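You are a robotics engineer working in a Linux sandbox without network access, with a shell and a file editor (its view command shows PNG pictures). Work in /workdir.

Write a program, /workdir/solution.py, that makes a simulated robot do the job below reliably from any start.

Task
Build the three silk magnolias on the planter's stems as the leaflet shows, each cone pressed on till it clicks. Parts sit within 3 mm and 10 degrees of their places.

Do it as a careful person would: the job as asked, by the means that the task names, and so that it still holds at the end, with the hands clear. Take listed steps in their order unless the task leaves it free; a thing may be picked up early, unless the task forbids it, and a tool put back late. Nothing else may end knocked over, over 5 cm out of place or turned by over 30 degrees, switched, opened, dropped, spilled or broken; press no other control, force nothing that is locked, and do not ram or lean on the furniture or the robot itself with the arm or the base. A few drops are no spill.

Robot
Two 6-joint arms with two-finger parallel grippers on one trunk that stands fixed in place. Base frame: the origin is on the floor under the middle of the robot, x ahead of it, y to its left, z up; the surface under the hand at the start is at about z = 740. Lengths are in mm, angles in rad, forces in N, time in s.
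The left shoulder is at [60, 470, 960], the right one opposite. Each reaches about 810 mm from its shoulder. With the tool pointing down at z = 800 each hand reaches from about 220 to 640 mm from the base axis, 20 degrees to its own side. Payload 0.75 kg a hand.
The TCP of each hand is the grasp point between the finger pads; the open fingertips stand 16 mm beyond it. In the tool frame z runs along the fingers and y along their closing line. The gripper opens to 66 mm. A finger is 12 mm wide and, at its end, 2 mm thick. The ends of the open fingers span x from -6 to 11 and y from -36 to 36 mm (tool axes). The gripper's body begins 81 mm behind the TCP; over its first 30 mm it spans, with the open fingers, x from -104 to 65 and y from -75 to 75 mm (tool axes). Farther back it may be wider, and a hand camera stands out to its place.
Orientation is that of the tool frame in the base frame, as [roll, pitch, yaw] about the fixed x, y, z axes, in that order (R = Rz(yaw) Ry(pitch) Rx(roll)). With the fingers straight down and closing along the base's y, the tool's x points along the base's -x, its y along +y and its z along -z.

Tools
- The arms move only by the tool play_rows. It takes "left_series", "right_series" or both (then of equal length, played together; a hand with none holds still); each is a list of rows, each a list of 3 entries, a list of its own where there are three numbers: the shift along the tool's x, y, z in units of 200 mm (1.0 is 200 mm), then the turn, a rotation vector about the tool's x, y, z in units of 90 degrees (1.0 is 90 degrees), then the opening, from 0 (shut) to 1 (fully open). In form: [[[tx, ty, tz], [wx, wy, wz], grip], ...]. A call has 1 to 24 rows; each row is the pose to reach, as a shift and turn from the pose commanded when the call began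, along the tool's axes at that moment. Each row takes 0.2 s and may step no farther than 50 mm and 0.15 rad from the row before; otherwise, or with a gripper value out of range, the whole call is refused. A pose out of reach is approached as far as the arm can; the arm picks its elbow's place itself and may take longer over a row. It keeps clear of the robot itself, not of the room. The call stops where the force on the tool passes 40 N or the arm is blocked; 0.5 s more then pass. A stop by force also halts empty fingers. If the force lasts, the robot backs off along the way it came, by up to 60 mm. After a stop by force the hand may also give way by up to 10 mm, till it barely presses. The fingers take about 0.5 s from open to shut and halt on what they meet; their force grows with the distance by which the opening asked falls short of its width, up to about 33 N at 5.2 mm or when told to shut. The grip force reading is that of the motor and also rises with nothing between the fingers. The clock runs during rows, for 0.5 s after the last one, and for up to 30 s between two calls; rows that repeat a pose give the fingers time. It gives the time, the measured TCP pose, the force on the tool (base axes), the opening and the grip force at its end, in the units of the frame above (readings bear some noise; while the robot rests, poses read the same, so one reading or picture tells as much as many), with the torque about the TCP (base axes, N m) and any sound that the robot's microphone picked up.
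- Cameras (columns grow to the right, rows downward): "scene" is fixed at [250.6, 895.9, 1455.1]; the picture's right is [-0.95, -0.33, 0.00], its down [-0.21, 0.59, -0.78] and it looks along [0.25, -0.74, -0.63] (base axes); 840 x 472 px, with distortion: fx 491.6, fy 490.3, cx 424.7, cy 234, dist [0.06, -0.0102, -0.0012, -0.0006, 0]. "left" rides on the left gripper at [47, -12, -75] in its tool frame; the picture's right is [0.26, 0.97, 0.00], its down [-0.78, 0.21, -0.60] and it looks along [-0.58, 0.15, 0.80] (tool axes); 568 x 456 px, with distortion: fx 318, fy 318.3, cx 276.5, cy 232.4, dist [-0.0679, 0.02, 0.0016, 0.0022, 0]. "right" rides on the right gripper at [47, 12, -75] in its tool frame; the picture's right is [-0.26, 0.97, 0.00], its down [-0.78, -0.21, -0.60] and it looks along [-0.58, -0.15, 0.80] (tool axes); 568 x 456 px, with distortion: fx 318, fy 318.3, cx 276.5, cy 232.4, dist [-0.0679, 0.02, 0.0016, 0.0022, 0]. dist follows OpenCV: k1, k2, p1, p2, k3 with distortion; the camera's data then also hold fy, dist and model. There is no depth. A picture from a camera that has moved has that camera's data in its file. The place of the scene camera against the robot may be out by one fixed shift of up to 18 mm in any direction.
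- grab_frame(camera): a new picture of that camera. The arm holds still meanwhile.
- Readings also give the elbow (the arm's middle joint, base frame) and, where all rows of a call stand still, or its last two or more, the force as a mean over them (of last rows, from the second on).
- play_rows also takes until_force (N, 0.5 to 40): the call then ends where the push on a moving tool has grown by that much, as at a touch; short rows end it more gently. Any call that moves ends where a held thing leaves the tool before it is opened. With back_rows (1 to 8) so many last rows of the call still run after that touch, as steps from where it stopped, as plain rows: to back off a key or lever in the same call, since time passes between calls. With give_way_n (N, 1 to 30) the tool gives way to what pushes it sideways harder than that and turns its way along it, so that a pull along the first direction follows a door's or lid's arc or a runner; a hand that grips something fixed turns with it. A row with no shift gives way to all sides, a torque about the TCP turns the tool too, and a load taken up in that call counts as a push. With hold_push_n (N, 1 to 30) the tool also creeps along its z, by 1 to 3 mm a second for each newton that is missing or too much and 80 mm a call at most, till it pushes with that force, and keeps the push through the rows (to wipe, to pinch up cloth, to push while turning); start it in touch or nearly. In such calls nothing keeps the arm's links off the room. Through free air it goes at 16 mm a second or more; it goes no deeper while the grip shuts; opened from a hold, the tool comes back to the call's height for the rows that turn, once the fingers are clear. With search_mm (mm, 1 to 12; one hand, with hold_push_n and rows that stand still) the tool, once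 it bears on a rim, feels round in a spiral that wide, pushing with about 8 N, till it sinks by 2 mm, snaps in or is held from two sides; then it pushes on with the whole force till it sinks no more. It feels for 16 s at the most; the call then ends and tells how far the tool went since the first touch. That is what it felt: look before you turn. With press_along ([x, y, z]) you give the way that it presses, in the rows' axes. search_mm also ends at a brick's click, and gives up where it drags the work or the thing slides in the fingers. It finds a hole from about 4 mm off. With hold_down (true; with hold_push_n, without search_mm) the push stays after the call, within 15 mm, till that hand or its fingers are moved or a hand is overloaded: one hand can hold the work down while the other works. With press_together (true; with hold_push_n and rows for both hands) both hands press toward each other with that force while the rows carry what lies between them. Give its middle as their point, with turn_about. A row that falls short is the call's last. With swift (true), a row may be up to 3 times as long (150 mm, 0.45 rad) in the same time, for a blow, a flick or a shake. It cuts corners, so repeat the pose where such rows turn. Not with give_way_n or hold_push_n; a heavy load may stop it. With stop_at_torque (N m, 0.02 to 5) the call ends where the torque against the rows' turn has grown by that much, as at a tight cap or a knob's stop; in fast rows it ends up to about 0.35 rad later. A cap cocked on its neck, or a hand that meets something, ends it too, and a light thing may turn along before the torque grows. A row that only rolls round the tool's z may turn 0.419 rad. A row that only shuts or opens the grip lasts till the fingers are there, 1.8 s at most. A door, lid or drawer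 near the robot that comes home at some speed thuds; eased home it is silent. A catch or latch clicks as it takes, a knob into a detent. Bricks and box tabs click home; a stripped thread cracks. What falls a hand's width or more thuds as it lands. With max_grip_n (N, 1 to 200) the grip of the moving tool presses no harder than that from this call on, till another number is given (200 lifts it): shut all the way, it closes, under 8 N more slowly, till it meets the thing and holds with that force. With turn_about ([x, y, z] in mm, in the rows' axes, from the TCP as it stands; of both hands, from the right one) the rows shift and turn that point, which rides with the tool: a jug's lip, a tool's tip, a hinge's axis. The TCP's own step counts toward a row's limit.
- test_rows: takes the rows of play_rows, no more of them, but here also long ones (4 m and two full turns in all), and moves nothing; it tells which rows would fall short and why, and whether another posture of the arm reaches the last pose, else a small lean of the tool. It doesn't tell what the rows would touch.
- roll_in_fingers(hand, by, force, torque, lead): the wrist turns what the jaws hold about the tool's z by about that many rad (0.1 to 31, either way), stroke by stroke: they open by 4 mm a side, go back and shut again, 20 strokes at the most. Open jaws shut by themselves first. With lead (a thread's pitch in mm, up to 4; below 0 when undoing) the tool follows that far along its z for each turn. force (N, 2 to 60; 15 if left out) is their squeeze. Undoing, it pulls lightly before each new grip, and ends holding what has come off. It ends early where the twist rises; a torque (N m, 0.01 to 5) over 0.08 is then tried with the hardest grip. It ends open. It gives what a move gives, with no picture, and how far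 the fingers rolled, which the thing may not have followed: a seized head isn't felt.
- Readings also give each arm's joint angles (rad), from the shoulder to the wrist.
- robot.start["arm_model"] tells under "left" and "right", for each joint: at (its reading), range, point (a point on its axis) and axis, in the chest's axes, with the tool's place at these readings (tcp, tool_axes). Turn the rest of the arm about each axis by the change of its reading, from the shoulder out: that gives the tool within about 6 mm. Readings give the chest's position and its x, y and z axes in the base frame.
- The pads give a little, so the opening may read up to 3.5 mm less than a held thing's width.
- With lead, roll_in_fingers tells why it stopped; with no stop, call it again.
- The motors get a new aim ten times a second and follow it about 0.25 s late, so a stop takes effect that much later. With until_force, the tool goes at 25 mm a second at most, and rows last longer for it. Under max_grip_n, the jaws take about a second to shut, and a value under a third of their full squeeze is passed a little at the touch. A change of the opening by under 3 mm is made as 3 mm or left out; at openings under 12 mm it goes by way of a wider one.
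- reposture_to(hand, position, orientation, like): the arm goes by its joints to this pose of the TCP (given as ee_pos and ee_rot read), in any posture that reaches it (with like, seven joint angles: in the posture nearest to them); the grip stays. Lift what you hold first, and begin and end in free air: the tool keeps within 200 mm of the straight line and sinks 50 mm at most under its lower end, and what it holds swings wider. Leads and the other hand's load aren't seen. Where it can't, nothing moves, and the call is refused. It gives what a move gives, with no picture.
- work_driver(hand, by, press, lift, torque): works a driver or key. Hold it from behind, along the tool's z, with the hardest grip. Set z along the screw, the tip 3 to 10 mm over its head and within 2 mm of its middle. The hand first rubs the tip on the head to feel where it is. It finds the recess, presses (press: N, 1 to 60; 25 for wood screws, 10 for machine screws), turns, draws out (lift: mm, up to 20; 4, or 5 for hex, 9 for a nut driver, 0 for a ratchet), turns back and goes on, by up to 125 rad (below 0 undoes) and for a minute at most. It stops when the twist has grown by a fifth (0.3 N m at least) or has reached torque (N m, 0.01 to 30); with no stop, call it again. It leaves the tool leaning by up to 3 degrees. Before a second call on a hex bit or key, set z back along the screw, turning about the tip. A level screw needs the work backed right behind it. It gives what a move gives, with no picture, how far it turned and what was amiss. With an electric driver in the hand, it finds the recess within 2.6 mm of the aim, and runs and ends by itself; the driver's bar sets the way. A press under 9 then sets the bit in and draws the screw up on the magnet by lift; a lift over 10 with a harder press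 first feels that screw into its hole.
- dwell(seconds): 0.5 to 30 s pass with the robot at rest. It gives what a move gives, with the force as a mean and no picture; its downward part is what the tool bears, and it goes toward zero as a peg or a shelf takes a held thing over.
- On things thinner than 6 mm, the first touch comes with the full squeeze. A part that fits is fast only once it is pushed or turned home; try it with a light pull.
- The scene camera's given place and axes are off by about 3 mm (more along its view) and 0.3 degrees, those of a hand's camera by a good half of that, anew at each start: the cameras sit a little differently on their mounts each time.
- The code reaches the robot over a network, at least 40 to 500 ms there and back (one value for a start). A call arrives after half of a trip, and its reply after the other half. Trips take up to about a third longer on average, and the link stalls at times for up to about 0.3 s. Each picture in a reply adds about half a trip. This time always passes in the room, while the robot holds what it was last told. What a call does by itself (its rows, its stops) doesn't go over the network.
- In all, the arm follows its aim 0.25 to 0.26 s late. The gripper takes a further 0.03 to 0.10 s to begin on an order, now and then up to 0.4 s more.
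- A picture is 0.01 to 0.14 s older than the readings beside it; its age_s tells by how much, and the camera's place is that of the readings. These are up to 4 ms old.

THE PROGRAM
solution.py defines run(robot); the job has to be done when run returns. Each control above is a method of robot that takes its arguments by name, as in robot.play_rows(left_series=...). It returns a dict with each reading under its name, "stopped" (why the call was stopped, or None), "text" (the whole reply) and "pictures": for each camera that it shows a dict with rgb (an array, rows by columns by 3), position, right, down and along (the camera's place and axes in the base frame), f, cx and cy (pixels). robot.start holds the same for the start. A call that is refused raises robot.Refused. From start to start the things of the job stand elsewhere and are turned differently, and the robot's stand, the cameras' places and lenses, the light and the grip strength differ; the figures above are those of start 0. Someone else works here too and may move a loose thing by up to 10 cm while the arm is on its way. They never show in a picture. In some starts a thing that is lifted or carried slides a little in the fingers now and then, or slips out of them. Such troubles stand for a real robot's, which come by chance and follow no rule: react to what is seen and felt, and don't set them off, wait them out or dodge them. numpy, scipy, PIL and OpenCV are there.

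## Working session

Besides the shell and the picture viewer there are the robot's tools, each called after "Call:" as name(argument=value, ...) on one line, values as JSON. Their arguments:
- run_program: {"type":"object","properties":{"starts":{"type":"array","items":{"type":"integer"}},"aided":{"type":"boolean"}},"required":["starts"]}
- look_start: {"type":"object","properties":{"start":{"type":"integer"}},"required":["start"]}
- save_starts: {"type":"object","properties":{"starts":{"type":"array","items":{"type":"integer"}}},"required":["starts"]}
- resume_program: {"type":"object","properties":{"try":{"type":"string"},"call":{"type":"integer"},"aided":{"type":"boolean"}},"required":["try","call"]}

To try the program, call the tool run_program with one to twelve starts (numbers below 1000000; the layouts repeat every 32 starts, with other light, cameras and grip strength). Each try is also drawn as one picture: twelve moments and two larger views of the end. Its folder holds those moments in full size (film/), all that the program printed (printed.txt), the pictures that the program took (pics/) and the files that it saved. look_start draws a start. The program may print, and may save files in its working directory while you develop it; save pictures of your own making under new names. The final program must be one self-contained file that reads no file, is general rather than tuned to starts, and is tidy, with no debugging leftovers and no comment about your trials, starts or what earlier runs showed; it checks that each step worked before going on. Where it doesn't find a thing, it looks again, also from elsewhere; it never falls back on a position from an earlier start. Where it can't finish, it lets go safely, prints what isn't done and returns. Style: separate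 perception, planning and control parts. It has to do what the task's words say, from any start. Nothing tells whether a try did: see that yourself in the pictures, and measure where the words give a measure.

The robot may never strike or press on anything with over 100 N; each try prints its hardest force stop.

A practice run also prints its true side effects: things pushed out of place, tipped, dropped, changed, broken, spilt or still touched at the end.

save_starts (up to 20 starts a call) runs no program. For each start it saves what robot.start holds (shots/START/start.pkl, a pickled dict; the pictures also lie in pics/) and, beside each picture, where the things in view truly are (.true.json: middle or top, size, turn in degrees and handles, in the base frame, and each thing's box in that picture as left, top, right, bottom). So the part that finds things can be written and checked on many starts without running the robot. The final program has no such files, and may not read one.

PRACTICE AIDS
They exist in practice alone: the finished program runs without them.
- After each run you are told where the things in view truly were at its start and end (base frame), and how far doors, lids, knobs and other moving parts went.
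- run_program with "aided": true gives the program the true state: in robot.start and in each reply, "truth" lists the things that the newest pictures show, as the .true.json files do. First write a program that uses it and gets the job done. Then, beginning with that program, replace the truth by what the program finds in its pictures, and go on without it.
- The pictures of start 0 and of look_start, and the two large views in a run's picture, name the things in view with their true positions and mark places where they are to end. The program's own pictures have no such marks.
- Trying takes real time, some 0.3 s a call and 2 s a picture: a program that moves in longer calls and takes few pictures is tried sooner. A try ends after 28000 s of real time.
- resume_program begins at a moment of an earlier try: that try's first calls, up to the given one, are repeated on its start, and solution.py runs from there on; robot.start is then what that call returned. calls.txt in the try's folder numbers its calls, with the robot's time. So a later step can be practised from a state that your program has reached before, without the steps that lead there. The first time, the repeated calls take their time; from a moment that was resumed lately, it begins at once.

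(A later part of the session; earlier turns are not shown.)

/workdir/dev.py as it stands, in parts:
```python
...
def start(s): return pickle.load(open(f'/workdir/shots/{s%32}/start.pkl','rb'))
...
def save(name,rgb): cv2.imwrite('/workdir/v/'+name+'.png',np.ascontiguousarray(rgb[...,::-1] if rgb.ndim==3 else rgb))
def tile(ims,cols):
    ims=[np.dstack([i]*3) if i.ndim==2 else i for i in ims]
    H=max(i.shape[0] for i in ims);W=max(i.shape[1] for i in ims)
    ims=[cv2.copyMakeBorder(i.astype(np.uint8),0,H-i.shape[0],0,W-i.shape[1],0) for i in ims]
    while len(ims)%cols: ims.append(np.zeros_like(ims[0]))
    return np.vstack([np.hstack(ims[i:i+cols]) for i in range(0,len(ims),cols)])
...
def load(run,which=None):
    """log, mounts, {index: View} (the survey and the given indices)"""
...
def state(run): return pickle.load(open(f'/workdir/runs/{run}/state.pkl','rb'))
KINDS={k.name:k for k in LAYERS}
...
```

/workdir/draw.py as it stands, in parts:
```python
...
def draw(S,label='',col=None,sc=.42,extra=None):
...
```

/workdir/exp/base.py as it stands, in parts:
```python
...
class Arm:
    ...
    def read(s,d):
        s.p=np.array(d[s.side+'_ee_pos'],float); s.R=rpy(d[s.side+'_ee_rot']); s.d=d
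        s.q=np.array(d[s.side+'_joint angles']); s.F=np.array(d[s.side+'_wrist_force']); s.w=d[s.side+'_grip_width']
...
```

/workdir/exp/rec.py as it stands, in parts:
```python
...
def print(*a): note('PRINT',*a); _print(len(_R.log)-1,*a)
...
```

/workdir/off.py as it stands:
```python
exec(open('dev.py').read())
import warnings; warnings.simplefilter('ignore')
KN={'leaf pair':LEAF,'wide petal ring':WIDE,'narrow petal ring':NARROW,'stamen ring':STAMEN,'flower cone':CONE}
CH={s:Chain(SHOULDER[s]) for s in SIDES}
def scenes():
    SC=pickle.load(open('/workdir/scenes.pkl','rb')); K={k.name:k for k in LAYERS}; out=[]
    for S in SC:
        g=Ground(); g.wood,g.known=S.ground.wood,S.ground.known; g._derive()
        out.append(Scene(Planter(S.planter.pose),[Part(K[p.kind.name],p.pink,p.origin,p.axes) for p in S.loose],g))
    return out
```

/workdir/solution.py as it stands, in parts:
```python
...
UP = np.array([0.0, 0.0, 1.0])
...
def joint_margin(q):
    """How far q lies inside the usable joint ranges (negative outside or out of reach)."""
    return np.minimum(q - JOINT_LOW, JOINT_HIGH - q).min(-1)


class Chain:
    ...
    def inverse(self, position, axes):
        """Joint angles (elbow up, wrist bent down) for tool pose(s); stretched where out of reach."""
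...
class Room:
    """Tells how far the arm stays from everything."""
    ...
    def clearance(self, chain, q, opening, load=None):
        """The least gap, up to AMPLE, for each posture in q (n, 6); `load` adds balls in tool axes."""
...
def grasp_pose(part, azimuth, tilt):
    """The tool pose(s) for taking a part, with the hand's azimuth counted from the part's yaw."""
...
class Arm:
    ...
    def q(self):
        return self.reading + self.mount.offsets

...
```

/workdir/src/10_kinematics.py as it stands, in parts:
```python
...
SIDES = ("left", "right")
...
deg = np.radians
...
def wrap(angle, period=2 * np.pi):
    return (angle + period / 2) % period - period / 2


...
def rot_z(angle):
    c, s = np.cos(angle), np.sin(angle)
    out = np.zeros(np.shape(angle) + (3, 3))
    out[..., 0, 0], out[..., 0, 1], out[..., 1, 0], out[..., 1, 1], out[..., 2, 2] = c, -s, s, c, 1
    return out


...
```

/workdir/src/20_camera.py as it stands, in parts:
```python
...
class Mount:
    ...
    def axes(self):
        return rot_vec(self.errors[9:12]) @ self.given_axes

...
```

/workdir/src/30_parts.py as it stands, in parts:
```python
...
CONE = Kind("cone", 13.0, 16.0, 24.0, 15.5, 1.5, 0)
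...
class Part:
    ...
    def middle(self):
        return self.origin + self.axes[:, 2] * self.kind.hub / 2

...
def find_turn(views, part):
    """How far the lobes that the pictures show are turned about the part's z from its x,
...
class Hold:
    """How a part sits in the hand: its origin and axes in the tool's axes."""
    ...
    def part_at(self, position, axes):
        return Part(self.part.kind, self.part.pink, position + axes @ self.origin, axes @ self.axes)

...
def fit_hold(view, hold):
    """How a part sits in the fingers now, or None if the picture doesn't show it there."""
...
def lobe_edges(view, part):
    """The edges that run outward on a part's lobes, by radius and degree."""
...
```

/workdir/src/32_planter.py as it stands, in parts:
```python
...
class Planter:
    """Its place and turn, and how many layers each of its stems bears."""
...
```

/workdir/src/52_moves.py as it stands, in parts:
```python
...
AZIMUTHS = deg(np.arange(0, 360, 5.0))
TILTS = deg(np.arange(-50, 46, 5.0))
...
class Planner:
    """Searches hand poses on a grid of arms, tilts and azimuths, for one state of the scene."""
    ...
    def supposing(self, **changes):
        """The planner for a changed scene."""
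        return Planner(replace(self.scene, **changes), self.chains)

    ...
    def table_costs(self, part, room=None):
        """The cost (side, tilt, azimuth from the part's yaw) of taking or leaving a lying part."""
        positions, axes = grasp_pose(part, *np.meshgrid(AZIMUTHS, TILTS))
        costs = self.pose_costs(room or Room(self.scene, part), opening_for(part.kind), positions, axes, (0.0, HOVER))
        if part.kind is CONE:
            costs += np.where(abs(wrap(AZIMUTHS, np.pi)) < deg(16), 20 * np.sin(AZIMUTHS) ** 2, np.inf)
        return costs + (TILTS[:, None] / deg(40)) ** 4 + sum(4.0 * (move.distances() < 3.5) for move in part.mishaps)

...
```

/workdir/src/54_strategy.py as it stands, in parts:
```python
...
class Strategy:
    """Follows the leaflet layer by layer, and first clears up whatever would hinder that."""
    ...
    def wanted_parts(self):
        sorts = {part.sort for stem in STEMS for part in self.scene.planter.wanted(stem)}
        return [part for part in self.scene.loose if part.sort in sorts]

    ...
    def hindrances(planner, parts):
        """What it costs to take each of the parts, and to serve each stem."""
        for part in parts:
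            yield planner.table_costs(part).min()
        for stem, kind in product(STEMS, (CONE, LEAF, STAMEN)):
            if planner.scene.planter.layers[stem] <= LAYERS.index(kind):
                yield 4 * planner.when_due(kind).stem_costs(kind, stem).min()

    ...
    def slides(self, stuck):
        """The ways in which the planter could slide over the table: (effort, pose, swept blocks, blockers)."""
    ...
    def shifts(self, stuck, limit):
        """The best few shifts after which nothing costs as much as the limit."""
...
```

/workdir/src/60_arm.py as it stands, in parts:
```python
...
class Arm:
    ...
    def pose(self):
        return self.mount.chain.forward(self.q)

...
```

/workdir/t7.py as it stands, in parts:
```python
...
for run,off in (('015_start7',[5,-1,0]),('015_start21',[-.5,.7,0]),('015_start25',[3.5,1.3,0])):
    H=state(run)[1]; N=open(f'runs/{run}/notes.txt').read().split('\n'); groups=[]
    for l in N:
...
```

View /workdir/runs/016_start7/film.png

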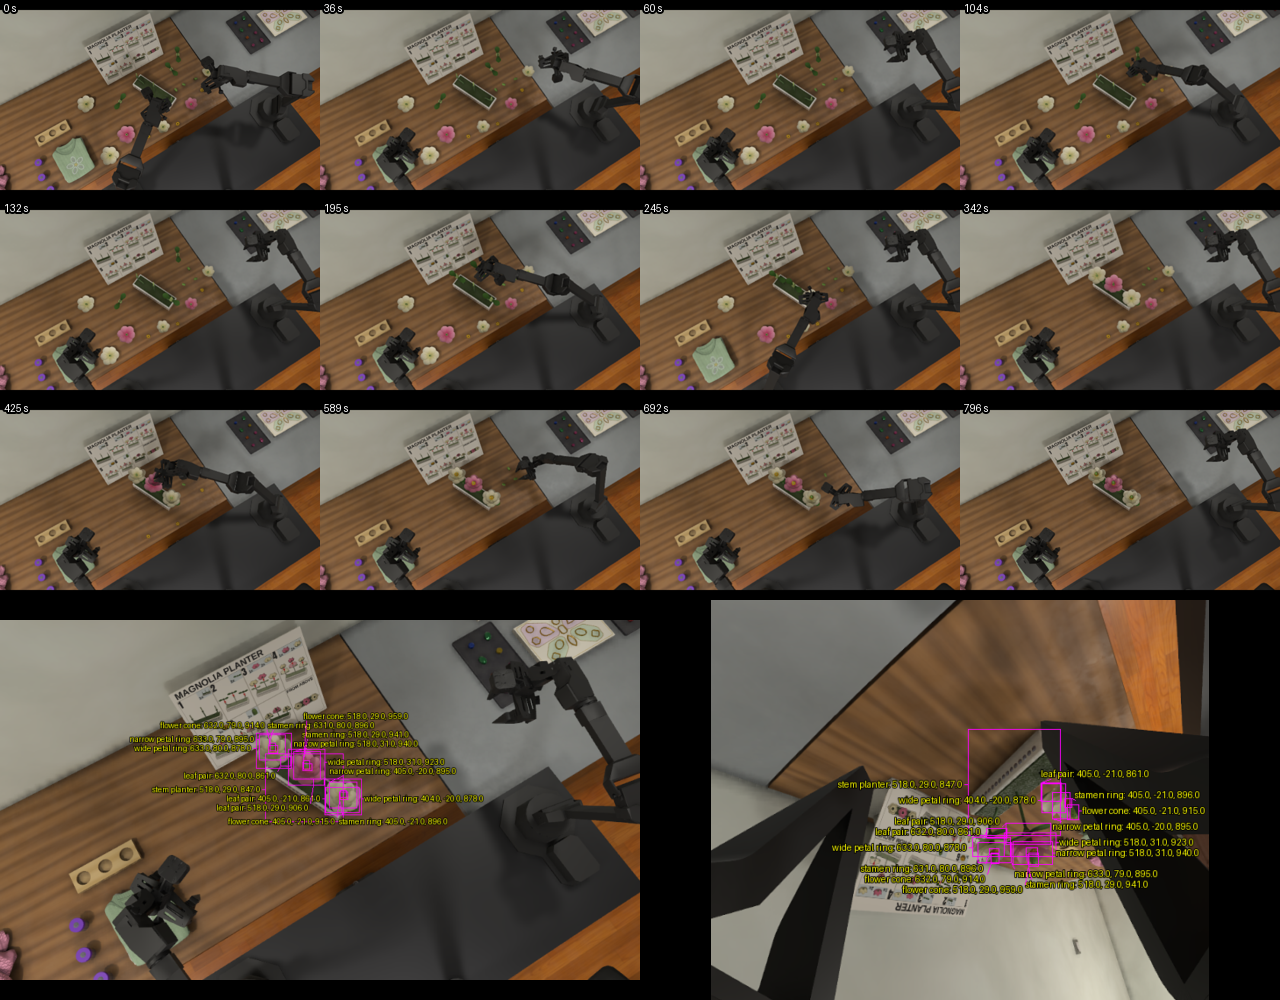

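```bash
cd /workdir && export OMP_NUM_THREADS=1 && cat > t.py <<'E'
exec(open('off.py').read())
SC=scenes()
for s in (11,13):
    S=SC[s]; print(s,S.planter.pose[:2],np.degrees(S.planter.pose[2]))
    st=Strategy(S,CH); parts=st.wanted_parts()
    costs=list(st.hindrances(st.alone,parts))
    for p,c in zip(parts,costs): print('   ',p,np.round(p.middle[:2]),np.round(np.degrees(p.yaw)),'%.1f'%c)
    print(np.round(costs[len(parts):],1))
    stuck=[p for p,c in zip(parts,costs) if c>=6]
    sl=list(st.slides(stuck)); print('slides',len(sl))
    sh=st.shifts(stuck,6.0); print([(x.side,x.pose-S.planter.pose,len(x.blockers)) for x in sh])
E
python3 t.py; cat draw.py | head -30
```

```text
11 [531.  17.] -91.0
    leaf pair [524. 237.] -3.0 0.1
    wide petal ring [402. 335.] -85.0 0.1
    narrow petal ring [ 335. -323.] -122.0 0.1
    stamen ring [635. 160.] -112.0 1.6
    leaf pair [ 610. -251.] 3.0 0.1
    pink wide petal ring [333. 198.] 79.0 0.1
    pink narrow petal ring [ 481. -363.] -158.0 0.1
    stamen ring [425. 190.] -25.0 0.1
    leaf pair [ 621. -364.] -116.0 0.1
    wide petal ring [665. 338.] -73.0 0.2
    narrow petal ring [375. -49.] -83.0 0.1
    stamen ring [453. 128.] 72.0 0.2
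    cone [627. -34.] 0.0 inf
    cone [ 452. -213.] 155.0 0.1
    cone [ 391. -130.] 157.0 0.1
[1.5 0.8 0.7 1.5 0.8 0.7 0.9 1.  0.9]
slides 315
[]
13 [550. 125.] -93.0
    leaf pair [681. 291.] -37.0 0.5
    wide petal ring [461. 478.] -101.0 0.1
    narrow petal ring [ 434. -226.] -55.0 0.1
    stamen ring [348. 460.] 64.0 0.1
    leaf pair [ 537. -105.] 23.0 0.1
    pink wide petal ring [371. 328.] -99.0 0.1
    pink narrow petal ring [ 557. -200.] -180.0 0.1
    stamen ring [404.  98.] -88.0 0.1
    leaf pair [ 711. -271.] -140.0 1.0
    wide petal ring [634. 466.] -180.0 0.1
    narrow petal ring [367. -37.] 49.0 0.1
    stamen ring [425. 211.] -57.0 0.1
    cone [669. 119.] -101.0 inf
    cone [665. 193.] 142.0 inf
    cone [449.  41.] -66.0 0.2
[1.4 0.8 0.7 1.  1.6 1.7 1.3 0.7 0.6]
slides 349
[]
exec(open('off.py').read())
import warnings; warnings.simplefilter('ignore')
def draw(S,label='',col=None,sc=.42,extra=None):
    W,H=int(1140*sc),int(620*sc); a=np.full((H,W,3),255,np.uint8)
    px=lambda p:(int((620-p[1])*sc),int((850-p[0])*sc))
    g=S.ground; m=np.where(g.level,255,np.where(g.height>TABLE+30,120,215)).astype(np.uint8)[::-1,::-1]; a[:]=cv2.resize(m,(W,H),interpolation=cv2.INTER_NEAREST)[...,None]
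    def pl(P,c,t):
        q=[np.r_[P.pose[:2],0]+rot_z(P.pose[2])@[140*i,42.5*j,0] for i,j in((1,1),(1,-1),(-1,-1),(-1,1))]
        cv2.polylines(a,[np.array([px(p) for p in q])],True,c,t)
        for st in STEMS: cv2.circle(a,px(P.tip(st)),3,(col or {}).get(st,c),-1)
    pl(S.planter,(0,0,0),2)
    for P in extra or []: pl(P,(0,0,255),1)
    for p in S.loose:
        c=(col or {}).get(p,(0,150,0))
        if p.kind is LEAF: cv2.ellipse(a,px(p.middle),(int(16*sc),int(59*sc)),-np.degrees(p.yaw),0,360,c,2)
        elif p.kind is CONE: cv2.arrowedLine(a,px(p.origin),px(p.origin+p.axes[:,2]*30),c,2,tipLength=.5)
        else: cv2.circle(a,px(p.middle),int(p.kind.radius*sc),c,-1 if p.pink else 2)
    cv2.putText(a,label,(3,16),0,.55,(0,0,0),2); return a
```

```bash
cd /workdir && export OMP_NUM_THREADS=1 && cat > t1.py <<'E'
exec(open('dev.py').read())
import re
def edges2(v,p): return lobe_edges(v,p)
def spin2(a,b):
    m=np.fft.irfft(np.fft.rfft(b)*np.conj(np.fft.rfft(a))).sum(0); m/=np.sqrt((a**2).sum()*(b**2).sum())+1e-9
    st=np.arange(-28,29); return st[np.argmax(m[st])],m[st].max()
for run in sys.argv[1:]:
    S,H=state(run); idx=[i for i in H if KINDS[H[i][0]].lobes]
    L,M,V=load(run,idx); ref=None
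    moves=sorted(S)
    lastmove=None
    for i in idx:
        k,pink,o,a=H[i]; kind=KINDS[k]; v=V[i]
        h=fit_hold(v,Hold(Part(kind,pink,o,a),o,a))
        if h is None: continue
        p=h.part_at(*v.hand); mv=max(m for m in moves if m<i)
        T=[t for t in v.truth if k in t['name']]
        if not T: continue
        t=min(T,key=lambda t:np.linalg.norm(t['centre']-p.middle)); te=np.degrees(wrap(deg(t['yaw'])-p.yaw,2*np.pi/kind.lobes))
        tw,m=find_turn([v],p)
        if mv!=lastmove:
            ref=lobe_edges(v,replace(p,axes=p.axes@rot_z(tw))); lastmove=mv; first=(te,np.degrees(tw),m)
        else:
            s,sm=spin2(ref,lobe_edges(v,p))
            print(run,i,'%-12s'%(('P' if pink else '')+k[:6]),'first true %.0f col %.0f (%.2f)'%first,'| true %.0f  colour %.0f (%.2f)  edges %.0f (%.2f)'%(te,np.degrees(tw),m,s,sm))
E
python3 t1.py 016_start7 016_start1 016_start9 016_start25
```

```text
016_start7 67 leaf p       first true -1 col -1 (0.86) | true -0  colour -1 (0.92)  edges 0 (0.51)
016_start7 94 leaf p       first true -1 col -2 (0.95) | true 0  colour -2 (0.95)  edges -1 (0.34)
016_start7 121 leaf p       first true -1 col 0 (0.93) | true -6  colour -5 (0.91)  edges -6 (0.53)
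016_start7 143 wide p       first true -1 col 2 (0.66) | true -8  colour -8 (0.64)  edges -6 (0.35)
016_start7 166 wide p       first true -1 col 0 (0.69) | true -4  colour -5 (0.62)  edges -3 (0.56)
016_start7 191 Pwide p      first true -0 col 1 (0.63) | true -1  colour 0 (0.63)  edges 0 (0.48)
016_start7 229 narrow       first true -0 col 0 (0.71) | true -6  colour -9 (0.67)  edges -7 (0.37)
016_start7 250 narrow       first true -1 col 1 (0.62) | true -1  colour -1 (0.53)  edges 0 (0.54)
016_start7 272 Pnarrow      first true 0 col 1 (0.69) | true -1  colour 0 (0.69)  edges 0 (0.42)
016_start1 52 leaf p       first true -2 col -1 (0.93) | true -1  colour 0 (0.93)  edges 0 (0.28)
016_start1 80 leaf p       first true 1 col 0 (0.95) | true -2  colour -2 (0.96)  edges -3 (0.31)
016_start1 106 leaf p       first true -1 col -1 (0.95) | true 1  colour 0 (0.93)  edges 1 (0.32)
016_start1 128 wide p       first true -1 col -1 (0.68) | true -1  colour -1 (0.66)  edges -1 (0.50)
016_start1 153 wide p       first true 0 col 1 (0.67) | true -3  colour -2 (0.67)  edges -2 (0.71)
016_start1 194 Pwide p      first true 0 col 0 (0.67) | true -1  colour 0 (0.69)  edges 0 (0.51)
016_start1 216 narrow       first true 0 col 2 (0.69) | true -1  colour 0 (0.70)  edges 1 (0.23)
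016_start1 253 narrow       first true 1 col 1 (0.70) | true -9  colour -8 (0.66)  edges -8 (0.43)
016_start1 277 Pnarrow      first true 1 col 2 (0.68) | true -1  colour 0 (0.68)  edges 0 (0.29)
016_start9 67 leaf p       first true -1 col -2 (0.92) | true 1  colour 0 (0.92)  edges 0 (0.57)
016_start9 90 leaf p       first true 1 col 1 (0.94) | true 0  colour 1 (0.93)  edges 0 (0.43)
016_start9 121 leaf p       first true -0 col -1 (0.91) | true 1  colour 0 (0.91)  edges 0 (0.58)
016_start9 141 wide p       first true 0 col 1 (0.67) | true -1  colour -1 (0.68)  edges 0 (0.39)
016_start9 176 wide p       first true 0 col -0 (0.65) | true 1  colour -1 (0.69)  edges 0 (0.60)
016_start9 202 Pwide p      first true 0 col 0 (0.66) | true -0  colour 0 (0.68)  edges 0 (0.39)
016_start9 215 Pwide p      first true 0 col 0 (0.66) | true -1  colour -2 (0.69)  edges -2 (0.32)
016_start9 237 narrow       first true 0 col 1 (0.70) | true 1  colour 0 (0.67)  edges 2 (0.15)
016_start9 270 narrow       first true -1 col -1 (0.69) | true 0  colour -1 (0.68)  edges 0 (0.43)
016_start9 290 Pnarrow      first true -6 col -6 (0.69) | true -0  colour 0 (0.70)  edges 0 (0.51)
016_start25 94 leaf p       first true -1 col 0 (0.96) | true -2  colour -2 (0.95)  edges -2 (0.35)
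016_start25 115 leaf p       first true -0 col 0 (0.93) | true -0  colour -1 (0.93)  edges 0 (0.40)
016_start25 139 leaf p       first true -1 col 0 (0.96) | true -5  colour -4 (0.96)  edges -4 (0.30)
016_start25 159 wide p       first true 0 col 3 (0.65) | true -2  colour -1 (0.64)  edges 1 (0.47)
016_start25 217 wide p       first true -0 col -1 (0.58) | true 1  colour 0 (0.67)  edges 0 (0.53)
016_start25 238 Pwide p      first true 0 col 0 (0.68) | true 0  colour 0 (0.67)  edges 0 (0.55)
016_start25 265 narrow       first true -1 col 0 (0.68) | true -1  colour 1 (0.66)  edges 0 (0.60)
016_start25 286 narrow       first true -0 col 0 (0.68) | true -7  colour -5 (0.67)  edges -6 (0.43)
016_start25 309 Pnarrow      first true -1 col 0 (0.68) | true -0  colour -1 (0.70)  edges 1 (0.23)
```

```bash
cd /workdir && export OMP_NUM_THREADS=1 && cat > t1.py <<'E'
exec(open('dev.py').read())
def spin2(a,b,r=28):
    m=np.fft.irfft(np.fft.rfft(b)*np.conj(np.fft.rfft(a))).sum(0); m/=np.sqrt((a**2).sum()*(b**2).sum())+1e-9
    st=np.arange(-r,r+1); return st[np.argmax(m[st])],m[st].max()
for run in sys.argv[1:]:
    S,H=state(run); idx=[i for i in H if KINDS[H[i][0]].lobes]
    turns=[int(l.split()[0]) for l in open(f'runs/{run}/notes.txt') if ' turn ' in l]
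    L,M,V=load(run,idx+turns+[t-2 for t in turns]); 
    for t_ in turns:
        i=max(j for j in idx if j<t_)
        k,pink,o,a=H[i]; kind=KINDS[k]; v=V[i]
        if t_-2 not in V: continue
        h=fit_hold(v,Hold(Part(kind,pink,o,a),o,a))
        p=h.part_at(*v.hand); tw,m=find_turn([v],p); h=replace(h,axes=h.axes@rot_z(tw))
        ref=lobe_edges(v,h.part_at(*v.hand)); b,af=V[t_-2],V[t_]; p=h.part_at(*b.hand)
        def tr(v):
            t=min([t for t in v.truth if k in t['name']],key=lambda t:np.linalg.norm(t['centre']-p.middle)); return np.degrees(wrap(deg(t['yaw'])-p.yaw,2*np.pi/kind.lobes))
        c=find_turn([af],p)
        print(run[4:],t_,'%-8s'%(('P' if pink else '')+k[:6]),'true %3.0f %3.0f'%(tr(b),tr(af)),'| col %3.0f (%.2f)'%(np.degrees(c[0]),c[1]),'ref>bef %3.0f (%.2f)'%spin2(ref,lobe_edges(b,p)),'ref>aft %3.0f (%.2f)'%spin2(ref,lobe_edges(af,p)),'bef>aft %3.0f (%.2f)'%spin2(lobe_edges(b,p),lobe_edges(af,p)))
E
python3 t1.py 016_start7 016_start1 016_start9 016_start25 015_start21 015_start25 | sort -k3,3 -s
```

```text
start7 284 Pnarrow  true  -1  -0 | col  -1 (0.61) ref>bef   0 (0.44) ref>aft   2 (0.30) bef>aft   1 (0.57)
start9 308 Pnarrow  true   1  -2 | col  -4 (0.64) ref>bef   0 (0.61) ref>aft  -5 (0.24) bef>aft  -3 (0.26)
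start25 321 Pnarrow  true  -0  -3 | col  -1 (0.61) ref>bef   0 (0.61) ref>aft  -4 (0.38) bef>aft  -4 (0.25)
start21 361 Pnarrow  true  -1  -3 | col  -4 (0.62) ref>bef   0 (0.59) ref>aft   0 (0.31) bef>aft   0 (0.57)
start25 339 Pnarrow  true   1  -0 | col   0 (0.64) ref>bef   0 (0.53) ref>aft   0 (0.33) bef>aft  -1 (0.53)
start7 217 Pwide p  true  -0  -0 | col   1 (0.66) ref>bef   1 (0.63) ref>aft   1 (0.49) bef>aft   0 (0.66)
start1 204 Pwide p  true  -0  -0 | col   0 (0.70) ref>bef   0 (0.63) ref>aft   0 (0.50) bef>aft   0 (0.70)
start9 225 Pwide p  true   1   1 | col   0 (0.69) ref>bef   0 (0.49) ref>aft   0 (0.40) bef>aft   0 (0.56)
start25 251 Pwide p  true   1   1 | col   1 (0.70) ref>bef   0 (0.71) ref>aft   1 (0.61) bef>aft   0 (0.69)
start21 247 Pwide p  true  -1  -3 | col  -2 (0.66) ref>bef   0 (0.68) ref>aft  -2 (0.56) bef>aft  -2 (0.60)
start25 239 Pwide p  true   0   0 | col   1 (0.69) ref>bef   0 (0.68) ref>aft   0 (0.62) bef>aft   0 (0.72)
start7 79 leaf p   true   1   1 | col   2 (0.91) ref>bef   0 (0.33) ref>aft   0 (0.28) bef>aft   0 (0.79)
start7 108 leaf p   true   2   1 | col   0 (0.96) ref>bef   0 (0.16) ref>aft   0 (0.13) bef>aft   0 (0.60)
start7 131 leaf p   true  -8  -8 | col  -6 (0.87) ref>bef  -6 (0.10) ref>aft  -5 (0.13) bef>aft   0 (0.69)
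start1 65 leaf p   true  -1  -2 | col  -1 (0.91) ref>bef   0 (0.24) ref>aft   0 (0.18) bef>aft   0 (0.43)
start1 91 leaf p   true   0  -1 | col  -1 (0.95) ref>bef   0 (0.31) ref>aft   0 (0.25) bef>aft   0 (0.76)
start1 115 leaf p   true   1   1 | col   0 (0.91) ref>bef   0 (0.17) ref>aft   0 (0.15) bef>aft   0 (0.42)
start9 76 leaf p   true   1   1 | col   0 (0.90) ref>bef   0 (0.53) ref>aft   0 (0.41) bef>aft   0 (0.79)
start9 97 leaf p   true  -1  -1 | col   0 (0.92) ref>bef   0 (0.38) ref>aft   0 (0.35) bef>aft   0 (0.64)
start9 129 leaf p   true   1   1 | col   0 (0.89) ref>bef   0 (0.50) ref>aft   0 (0.45) bef>aft   0 (0.87)
start25 104 leaf p   true  -0  -0 | col   1 (0.96) ref>bef   0 (0.29) ref>aft   0 (0.31) bef>aft   0 (0.66)
start25 126 leaf p   true  -0  -0 | col   0 (0.93) ref>bef   0 (0.32) ref>aft   0 (0.27) bef>aft   0 (0.76)
start25 148 leaf p   true  -1  -1 | col  -1 (0.95) ref>bef   0 (0.17) ref>aft  -1 (0.08) bef>aft   0 (0.69)
start21 122 leaf p   true   0   0 | col   0 (0.95) ref>bef   0 (0.21) ref>aft   0 (0.22) bef>aft   0 (0.69)
start21 152 leaf p   true   0   0 | col   0 (0.94) ref>bef   0 (0.45) ref>aft   0 (0.38) bef>aft   0 (0.57)
start21 178 leaf p   true  -1  -1 | col  -1 (0.91) ref>bef   0 (0.37) ref>aft   0 (0.33) bef>aft   0 (0.55)
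start25 66 leaf p   true  -0   1 | col   2 (0.96) ref>bef   0 (0.28) ref>aft   0 (0.25) bef>aft   0 (0.83)
start25 92 leaf p   true   1  -0 | col   0 (0.93) ref>bef   0 (0.30) ref>aft  -1 (0.20) bef>aft   0 (0.60)
start25 142 leaf p   true  -1  -1 | col   0 (0.93) ref>bef  -1 (0.21) ref>aft  -1 (0.20) bef>aft   0 (0.73)
start7 237 narrow   true   2   3 | col   1 (0.53) ref>bef   0 (0.26) ref>aft   1 (0.26) bef>aft   1 (0.68)
start7 260 narrow   true  -0  -0 | col   3 (0.51) ref>bef   0 (0.36) ref>aft   1 (0.12) bef>aft   0 (0.46)
start1 223 narrow   true  -0   2 | col   0 (0.55) ref>bef   0 (0.34) ref>aft   3 (0.16) bef>aft   2 (0.38)
start1 263 narrow   true  -1  -0 | col   0 (0.53) ref>bef   0 (0.38) ref>aft   1 (0.16) bef>aft   0 (0.47)
start9 244 narrow   true  -0  -0 | col   1 (0.54) ref>bef   0 (0.55) ref>aft   0 (0.19) bef>aft   0 (0.47)
start9 277 narrow   true   1  -0 | col  -1 (0.50) ref>bef   0 (0.37) ref>aft  -1 (0.23) bef>aft  -1 (0.55)
start25 273 narrow   true  -2  -2 | col  -1 (0.57) ref>bef   0 (0.48) ref>aft   2 (0.15) bef>aft   1 (0.35)
start25 297 narrow   true  -2  -3 | col  -3 (0.57) ref>bef  -1 (0.50) ref>aft   0 (0.23) bef>aft   0 (0.35)
start21 271 narrow   true   0   0 | col   2 (0.51) ref>bef   0 (0.45) ref>aft   1 (0.26) bef>aft   1 (0.53)
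start21 315 narrow   true  -0   2 | col   1 (0.55) ref>bef   0 (0.49) ref>aft   0 (0.10) bef>aft   0 (0.32)
start25 287 narrow   true   2   1 | col   1 (0.55) ref>bef   1 (0.59) ref>aft   0 (0.39) bef>aft   0 (0.62)
start25 309 narrow   true  -1   1 | col   0 (0.59) ref>bef   0 (0.55) ref>aft   5 (0.18) bef>aft   0 (0.13)
start7 151 wide p   true  -1  -1 | col   1 (0.67) ref>bef   0 (0.70) ref>aft  -1 (0.35) bef>aft   0 (0.47)
start7 179 wide p   true   1  -0 | col   0 (0.61) ref>bef   0 (0.62) ref>aft  -1 (0.33) bef>aft   0 (0.39)
start1 138 wide p   true  -0  -0 | col   2 (0.65) ref>bef   0 (0.66) ref>aft   0 (0.52) bef>aft   0 (0.73)
start1 180 wide p   true  -2  -2 | col   0 (0.67) ref>bef   0 (0.80) ref>aft   0 (0.69) bef>aft   0 (0.81)
start9 148 wide p   true  -1  -2 | col  -1 (0.68) ref>bef   0 (0.67) ref>aft  -1 (0.40) bef>aft  -1 (0.49)
start9 189 wide p   true   2   2 | col   2 (0.65) ref>bef   0 (0.80) ref>aft   0 (0.66) bef>aft   0 (0.81)
start25 175 wide p   true  -1  -1 | col  -1 (0.64) ref>bef   0 (0.72) ref>aft   0 (0.62) bef>aft   0 (0.79)
start25 226 wide p   true  -0  -0 | col  -1 (0.67) ref>bef   0 (0.78) ref>aft  -1 (0.58) bef>aft  -1 (0.61)
start21 200 wide p   true  -1  -0 | col  -2 (0.63) ref>bef   0 (0.62) ref>aft   0 (0.37) bef>aft   0 (0.59)
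start21 223 wide p   true  -3  -3 | col  -1 (0.65) ref>bef   0 (0.66) ref>aft   0 (0.38) bef>aft   0 (0.50)
start25 170 wide p   true  -0  -0 | col   0 (0.69) ref>bef   0 (0.72) ref>aft   0 (0.60) bef>aft   0 (0.74)
start25 214 wide p   true  -1  -1 | col  -2 (0.67) ref>bef   0 (0.67) ref>aft   0 (0.50) bef>aft   0 (0.67)
```

```bash
cd /workdir && export OMP_NUM_THREADS=1 && cat > t.py <<'E'
exec(open('draw.py').read())
SC=scenes(); ims=[]
for s in (11,13):
    S=SC[s]
    st=Strategy(S,CH); parts=st.wanted_parts()
    costs=list(st.hindrances(st.alone,parts))
    stuck=[p for p,c in zip(parts,costs) if c>=6]
    res=[]
    for effort,pose,swept,blockers in sorted(st.slides(stuck),key=lambda x:x[0]):
        pl=st.alone.supposing(planter=Planter(pose))
        c=[pl.table_costs(p).min() for p in stuck]
        if max(c)<6:
            h=list(st.hindrances(pl,[])); res.append((effort,pose-S.planter.pose,c,h))
    print(s,len(res))
    for e,d,c,h in res[:12]: print('  %.1f'%e,np.round(d[:2]),np.round(np.degrees(d[2])),np.round(c,1),np.round(h,1))
    ims.append(draw(S,str(s),sc=.6))
save('a',tile(ims,2))
E
python3 t.py
```

```text
11 0
13 0
```

View /workdir/v/a.png

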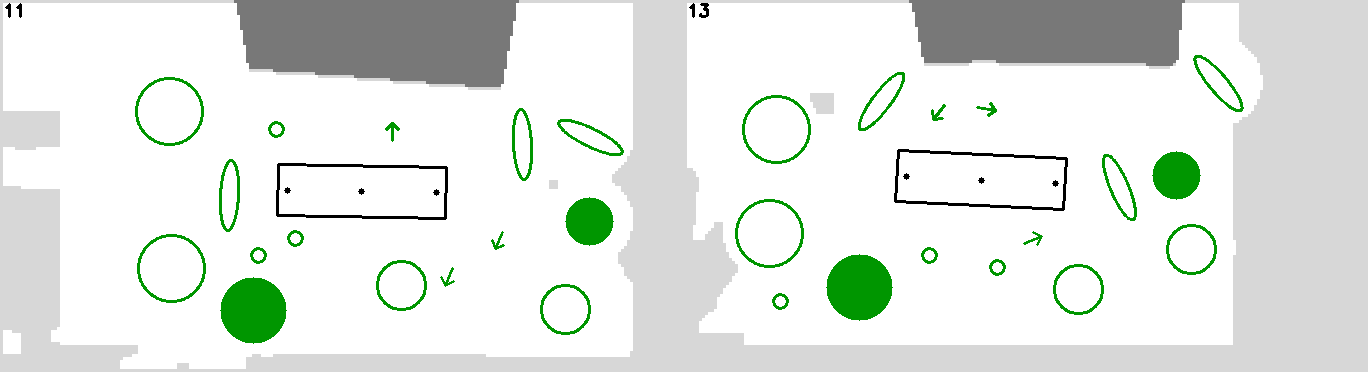

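```bash
cd /workdir && export OMP_NUM_THREADS=1 && cat > t.py <<'E'
exec(open('draw.py').read())
SC=scenes(); ims=[]
for s in (11,13):
    S=SC[s]
    for p in S.loose:
      if p.kind is CONE and p.middle[0]>600:
        pl=Planner(replace(S,loose=[],planter=Planter(np.array([400.,-400,0]))),CH); c=pl.table_costs(p)
        print(s,p.middle,np.degrees(p.yaw),c.min(),[(SIDES[a][0],int(np.degrees(TILTS[b])),int(np.degrees(AZIMUTHS[d]))) for a,b,d in np.argwhere(np.isfinite(c))][:40])
E
python3 t.py
```

```text
11 [627. -34. 748.] 0.0 7.6298567924154606 [('r', -50, 195)]
13 [669. 119. 748.] -101.0 inf []
13 [665. 193. 748.] 142.0 0.7722795842521453 [('l', -50, 0), ('l', -50, 345), ('l', -50, 350), ('l', -50, 355), ('l', -45, 0), ('l', -45, 345), ('l', -45, 350), ('l', -45, 355), ('l', -40, 0), ('l', -40, 5), ('l', -40, 10), ('l', -40, 14), ('l', -40, 345), ('l', -40, 350), ('l', -40, 355), ('l', -35, 0), ('l', -35, 5), ('l', -35, 10), ('l', -35, 14), ('l', -35, 345), ('l', -35, 350), ('l', -35, 355), ('l', -29, 0), ('l', -29, 5), ('l', -29, 10), ('l', -29, 14), ('l', -29, 345), ('l', -29, 350), ('l', -29, 355), ('l', -25, 0), ('l', -25, 5), ('l', -25, 10), ('l', -25, 14), ('l', -25, 345), ('l', -25, 350), ('l', -25, 355), ('l', 25, 165), ('l', 25, 170), ('l', 25, 175), ('l', 25, 180)]
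```

```bash
cd /workdir && export OMP_NUM_THREADS=1 && grep -n "JOINT_LOW =\|JOINT_HIGH =" solution.py runs/015_start1/*.py runs/014*/*.py 2>/dev/null | head; python3 -c "
import pickle;d=pickle.load(open('shots/0/start.pkl','rb'));print([(j['range']) for j in d['arm_model']['left']['joints']] if 'joints' in d['arm_model']['left'] else d['arm_model']['left'])"
cat > t.py <<'E'
exec(open('draw.py').read())
SC=scenes(); ims=[]
for s in (11,13):
    S=SC[s]
    for p in S.loose:
      if p.kind is CONE and p.middle[0]>600 and p.middle[1]<150:
        print(s,p.middle,np.degrees(p.yaw))
        room=Room(replace(S,loose=[],planter=Planter(np.array([400.,-400,0]))))
        for side in SIDES:
          for az in (0,180):
            for t in range(-50,46,15):
                pos,ax=grasp_pose(p,deg(az),deg(t)); q=CH[side].inverse(pos,ax); q2=CH[side].inverse(pos+UP*55,ax)
                if q[2]>0.2: print(side,az,t,q,'%.2f %.2f'%(joint_margin(q),joint_margin(q2)),room.clearance(CH[side],q[None],26))
E
python3 t.py
```

```text
solution.py:30:JOINT_LOW = np.array([-2.0, -1.6, 0.42, -2.7, 0.22, -2.95])
solution.py:31:JOINT_HIGH = np.array([2.0, 1.2, 2.75, 2.7, 2.08, 2.95])
runs/015_start1/solution.py:30:JOINT_LOW = np.array([-2.0, -1.6, 0.42, -2.7, 0.22, -2.95])
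runs/015_start1/solution.py:31:JOINT_HIGH = np.array([2.0, 1.2, 2.75, 2.7, 2.08, 2.95])
runs/014_start11/solution.py:27:JOINT_LOW = np.array([-2.0, -1.6, 0.42, -2.7, 0.22, -2.95])
runs/014_start11/solution.py:28:JOINT_HIGH = np.array([2.0, 1.2, 2.75, 2.7, 2.08, 2.95])
runs/014_start2/solution.py:27:JOINT_LOW = np.array([-2.0, -1.6, 0.42, -2.7, 0.22, -2.95])
runs/014_start2/solution.py:28:JOINT_HIGH = np.array([2.0, 1.2, 2.75, 2.7, 2.08, 2.95])
runs/014_start26/solution.py:27:JOINT_LOW = np.array([-2.0, -1.6, 0.42, -2.7, 0.22, -2.95])
runs/014_start26/solution.py:28:JOINT_HIGH = np.array([2.0, 1.2, 2.75, 2.7, 2.08, 2.95])
{'at': [0.92398, 0.36634, 0.0, 1.24459, -0.0014, 1.54427, 0.91996], 'range': [[-3.05433, 3.05433], [-1.81514, 1.22173], [0.0, 0.0], [0.03491, 3.10669], [-3.05433, 3.05433], [-1.8326, 2.19911], [-3.05433, 3.05433]], 'point': [[60.0, 470.0, -48.1], [60.0, 470.0, 0.0], [60.0, 470.0, 0.0], [158.3, 339.9, 258.8], [278.7, 180.4, 250.7], [338.9, 100.7, 246.7], [338.2, 101.9, 142.0]], 'axis': [[0.0, 0.0, -1.0], [0.798, 0.6027, 0.0], [0.0, 0.0, 0.0], [0.798, 0.6027, 0.0], [-0.6022, 0.7974, 0.0401], [0.798, 0.6026, 0.0014], [0.0071, -0.0117, 0.9999]], 'slides': [False, False, False, False, False, False, False], 'tcp': [337.6, 103.0, 47.0], 'tool_axes': [[-1.0, 0.0032, 0.0064], [0.0033, 0.9999, 0.0117], [-0.0063, 0.0117, -0.9999]]}
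11 [627. -34. 748.] 0.0
right 180 -50 [ 0.82  1.37  0.46 -0.85  0.84  1.26] -0.17 -0.03 [3.07]
13 [669. 119. 748.] -101.0
```

```bash
cd /workdir && grep -n -A9 "def table_costs" runs/015_start1/solution.py runs/014_start11/solution.py | cut -c1-190; grep -n -A16 "def inverse" runs/015_start1/solution.py | cut -c1-150; ls -la scenes.pkl; cat runs/014_start11/printed.txt | head -20 | cut -c1-200
```

```text
runs/015_start1/solution.py:1277:    def table_costs(self, part, room=None):
runs/015_start1/solution.py-1278-        """The cost (side, tilt, azimuth from the part's yaw) of taking or leaving a lying part."""
runs/015_start1/solution.py-1279-        positions, axes = grasp_pose(part, *np.meshgrid(AZIMUTHS, TILTS))
runs/015_start1/solution.py-1280-        costs = self.pose_costs(room or Room(self.scene, part), opening_for(part.kind), positions, axes, (0.0, HOVER))
runs/015_start1/solution.py-1281-        if part.kind is CONE:
runs/015_start1/solution.py-1282-            costs += np.where(abs(wrap(AZIMUTHS, np.pi)) < deg(16), 20 * np.sin(AZIMUTHS) ** 2, np.inf)
runs/015_start1/solution.py-1283-        return costs + (TILTS[:, None] / deg(40)) ** 4 + sum(4.0 * (move.distances() < 3.5) for move in part.mishaps)
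runs/015_start1/solution.py-1284-
runs/015_start1/solution.py-1285-    def stem_costs(self, kind, stem):
runs/015_start1/solution.py-1286-        """The cost (side, tilt on the table, azimuth from the planter's yaw) of threading a part.
--
runs/014_start11/solution.py:980:    def table_costs(self, part, room):
runs/014_start11/solution.py-981-        """The cost (side, tilt, azimuth from the part's yaw) of taking or leaving a lying part."""
runs/014_start11/solution.py-982-        positions, axes = grasp_pose(part, *np.meshgrid(AZIMUTHS, TILTS))
runs/014_start11/solution.py-983-        costs = self.pose_costs(room, opening_for(part.kind, 1.0), positions, axes, (0.0, HOVER))
runs/014_start11/solution.py-984-        return costs + (TILTS[:, None] / deg(40)) ** 4
runs/014_start11/solution.py-985-
runs/014_start11/solution.py-986-    def stem_costs(self, part, stem):
runs/014_start11/solution.py-987-        """The cost (side, tilt on the table, azimuth from the planter's yaw) of threading a part.
runs/014_start11/solution.py-988-
runs/014_start11/solution.py-989-        The camera is to be on top there, looking down the part's hole."""
110:    def inverse(self, position, axes):
111-        """Joint angles (elbow up, wrist bent down) for tool pose(s); NaN where out of reach."""
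112-        wrist = (position - HAND * axes[..., 2] - self.shoulder) @ self.frame
113-        upper = np.linalg.norm(UPPER_ARM)
114-        lean = np.arctan2(UPPER_ARM[0], UPPER_ARM[2])
115-        cosine = ((wrist ** 2).sum(-1) - upper ** 2 - FOREARM ** 2) / (2 * upper * FOREARM)
116-        bend = np.arccos(np.where(abs(cosine) <= 1, cosine, np.nan))
117-        waist = bearing(wrist)
118-        shoulder = (np.arctan2(np.hypot(wrist[..., 0], wrist[..., 1]), wrist[..., 2]) - lean
119-                    - np.arctan2(FOREARM * np.sin(bend), upper + FOREARM * np.cos(bend)))
120-        elbow = bend + lean
121-        rest = np.swapaxes(self.frame @ rot_z(waist) @ rot_y(shoulder + elbow), -1, -2) @ axes
122-        return np.stack([waist, shoulder, elbow, np.arctan2(rest[..., 1, 2], rest[..., 0, 2]),
123-                         np.arccos(np.clip(rest[..., 2, 2], -1, 1)),
124-                         np.arctan2(rest[..., 2, 1], -rest[..., 2, 0])], -1)
125-
126-    def jacobian(self, q, point):
-rw-r--r-- 1 agent agent 31763239 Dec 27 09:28 scenes.pkl
parts 15 resid [0.14 0.39]
left [305.  35.] 1.2286744723202765
hover [ 0.93 -2.48 38.89] 30.0 [-10.5, 9.9, -0.2] None [([531.0, 17.0, 847.0], -91.0, 0)]
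at [-0.18  0.13 -1.09] 16.0 [2.4, -3.6, 3.7] None [([531.0, 17.0, 847.0], -91.0, 0)]
shut [-0.1   0.23 -1.29] 5.5 [-4.8, 4.3, 2.2] None [([531.0, 17.0, 847.0], -91.0, 0)]
up4 [-0.37 -0.04 -1.41] 5.5 [-12.0, 10.6, -8.0] None [([531.0, 17.0, 847.0], -91.0, 0)]
up8 [-3.85  0.19 -0.95] 5.5 [-10.5, 7.9, -15.2] None [([529.0, 17.0, 848.0], -91.0, 1)]
up12 [-5.08  0.72 -0.97] 5.5 [-3.5, 2.7, -14.7] None [([526.0, 18.0, 847.0], -93.0, 0)]
up16 [-1.16  1.51  1.33] 5.5 [1.2, -1.6, -14.9] None [([531.0, 18.0, 849.0], -94.0, 0)]
up20 [-4.74  4.6   0.3 ] 5.5 [-7.2, 4.9, -17.8] None [([526.0, 22.0, 848.0], -94.0, 0)]
Traceback (most recent call last):
  File "solution.py", line 1291, in run
    try: main(r)
         ~~~~^^^
  File "solution.py", line 1347, in main
    A.slide(pt+d-R@ax@PAD+UP*20,R@ax,step=2,free=False); A.look(); rep('moved')
```

```bash
cd /workdir && cat > tilts.py <<'E'
import re,sys,glob,collections
R=collections.defaultdict(list)
for f in sorted(sum([glob.glob(f'runs/{r}*/notes.txt') for r in sys.argv[1:]],[])):
    cur=None
    for l in open(f):
        m=re.search(r'MOVE (?:pink )?(\w+).*?(left|right) \[ *(-?\d+)\. +(-?\d+)\.\]',l)
        if m: cur=(m[1],int(m[4]))
        m=re.search(r"hold \(array\(\[(.*?)\]\), '(.*?)'\) w (\S+) TRUE .* tilt(\d+)",l)
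        if m and cur:
            v=[float(x) for x in m[1].split(',')]; R[cur].append('%.1f/%s'%(v[2],m[4])); cur=None
for k in sorted(R): print(k,' '.join(R[k][:14]))
E
python3 tilts.py 015 016
```

```text
('cone', -50) -3.2/85
('cone', -45) -0.1/92
('cone', -40) 4.0/94 -0.2/91 0.4/92 0.5/92 0.2/92 0.5/86 -0.2/92 0.1/93 -0.5/91 -0.2/92 -0.8/93 0.1/92 -0.1/92 0.1/92
('cone', -35) 0.4/92 -0.5/92 -0.1/89 -0.2/91
('cone', -25) 0.5/91
('cone', -15) -0.4/94 -0.4/92
('cone', -10) -0.4/92
('cone', -5) 0.4/92 0.5/92
('cone', 0) 0.2/92 0.1/91 0.7/92 0.0/93 0.1/93 -0.1/92
('cone', 5) -0.2/91
('cone', 10) 0.8/92
('cone', 15) -0.0/89
('leaf', -45) -0.6/2
('leaf', 25) -0.4/1 -0.3/0 -0.6/0 -0.9/0 -0.7/1 -1.5/0 -0.3/0 -0.5/1 -0.5/2 -0.8/0 -0.6/0 -0.7/0 -0.4/1 -0.4/0
('leaf', 30) -0.7/1 -0.5/0 1.4/0
('leaf', 35) -0.7/2 -0.2/2 -0.9/0 -0.2/0 0.9/0
('leaf', 40) -1.0/3 -1.2/1
('narrow', -30) -0.3/1
('narrow', 5) -0.5/1
('narrow', 20) -0.5/1 0.6/1
('narrow', 25) -1.0/0 0.4/1 2.0/1 -0.1/0 0.4/1 -0.7/1 -1.2/0 -0.3/1 -0.2/0 -0.4/4 0.5/1
('narrow', 30) -0.3/1 -0.8/0 -0.9/0 -0.5/1 -0.6/1
('narrow', 35) -0.6/1 0.4/0 -1.0/0
('narrow', 40) -0.8/0 0.2/1 -1.0/3 -0.9/1 -2.5/6 -1.9/4 -1.7/5 -1.5/3 -1.8/4 -1.5/4 -1.8/5 -1.6/4 -1.9/6 -1.4/6
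('stamen', -25) -0.4/1
('stamen', -15) -0.1/0
('stamen', -5) -0.7/0
('stamen', 10) -0.8/0
('stamen', 25) -0.7/0 -1.3/0 -0.6/1 0.3/3 -0.4/0 -0.7/0 -0.6/0 -0.5/1 -0.4/1 -0.4/0 -0.4/0 -0.5/1 -0.4/1 -0.2/0
('stamen', 30) -0.6/0 -0.4/179 -0.5/179 -0.4/0 0.1/0
('stamen', 35) -1.0/1 -0.5/0 -1.3/2
('stamen', 40) -0.4/0 -1.1/179
('wide', -10) -0.3/0
('wide', 15) -0.5/0
('wide', 25) -0.6/0 -0.1/0 -0.5/0 -0.7/0 -1.1/0 -0.6/0 -0.4/0 -0.0/0 -0.3/0 -1.0/0 -0.7/0 -0.4/0 -0.2/0 -0.1/0
('wide', 30) -0.6/0 -0.8/0 -0.3/0
('wide', 35) 0.1/0 0.2/0 -0.2/1 -0.4/0 -0.3/0 -0.1/0 -0.2/0 -0.8/0
```

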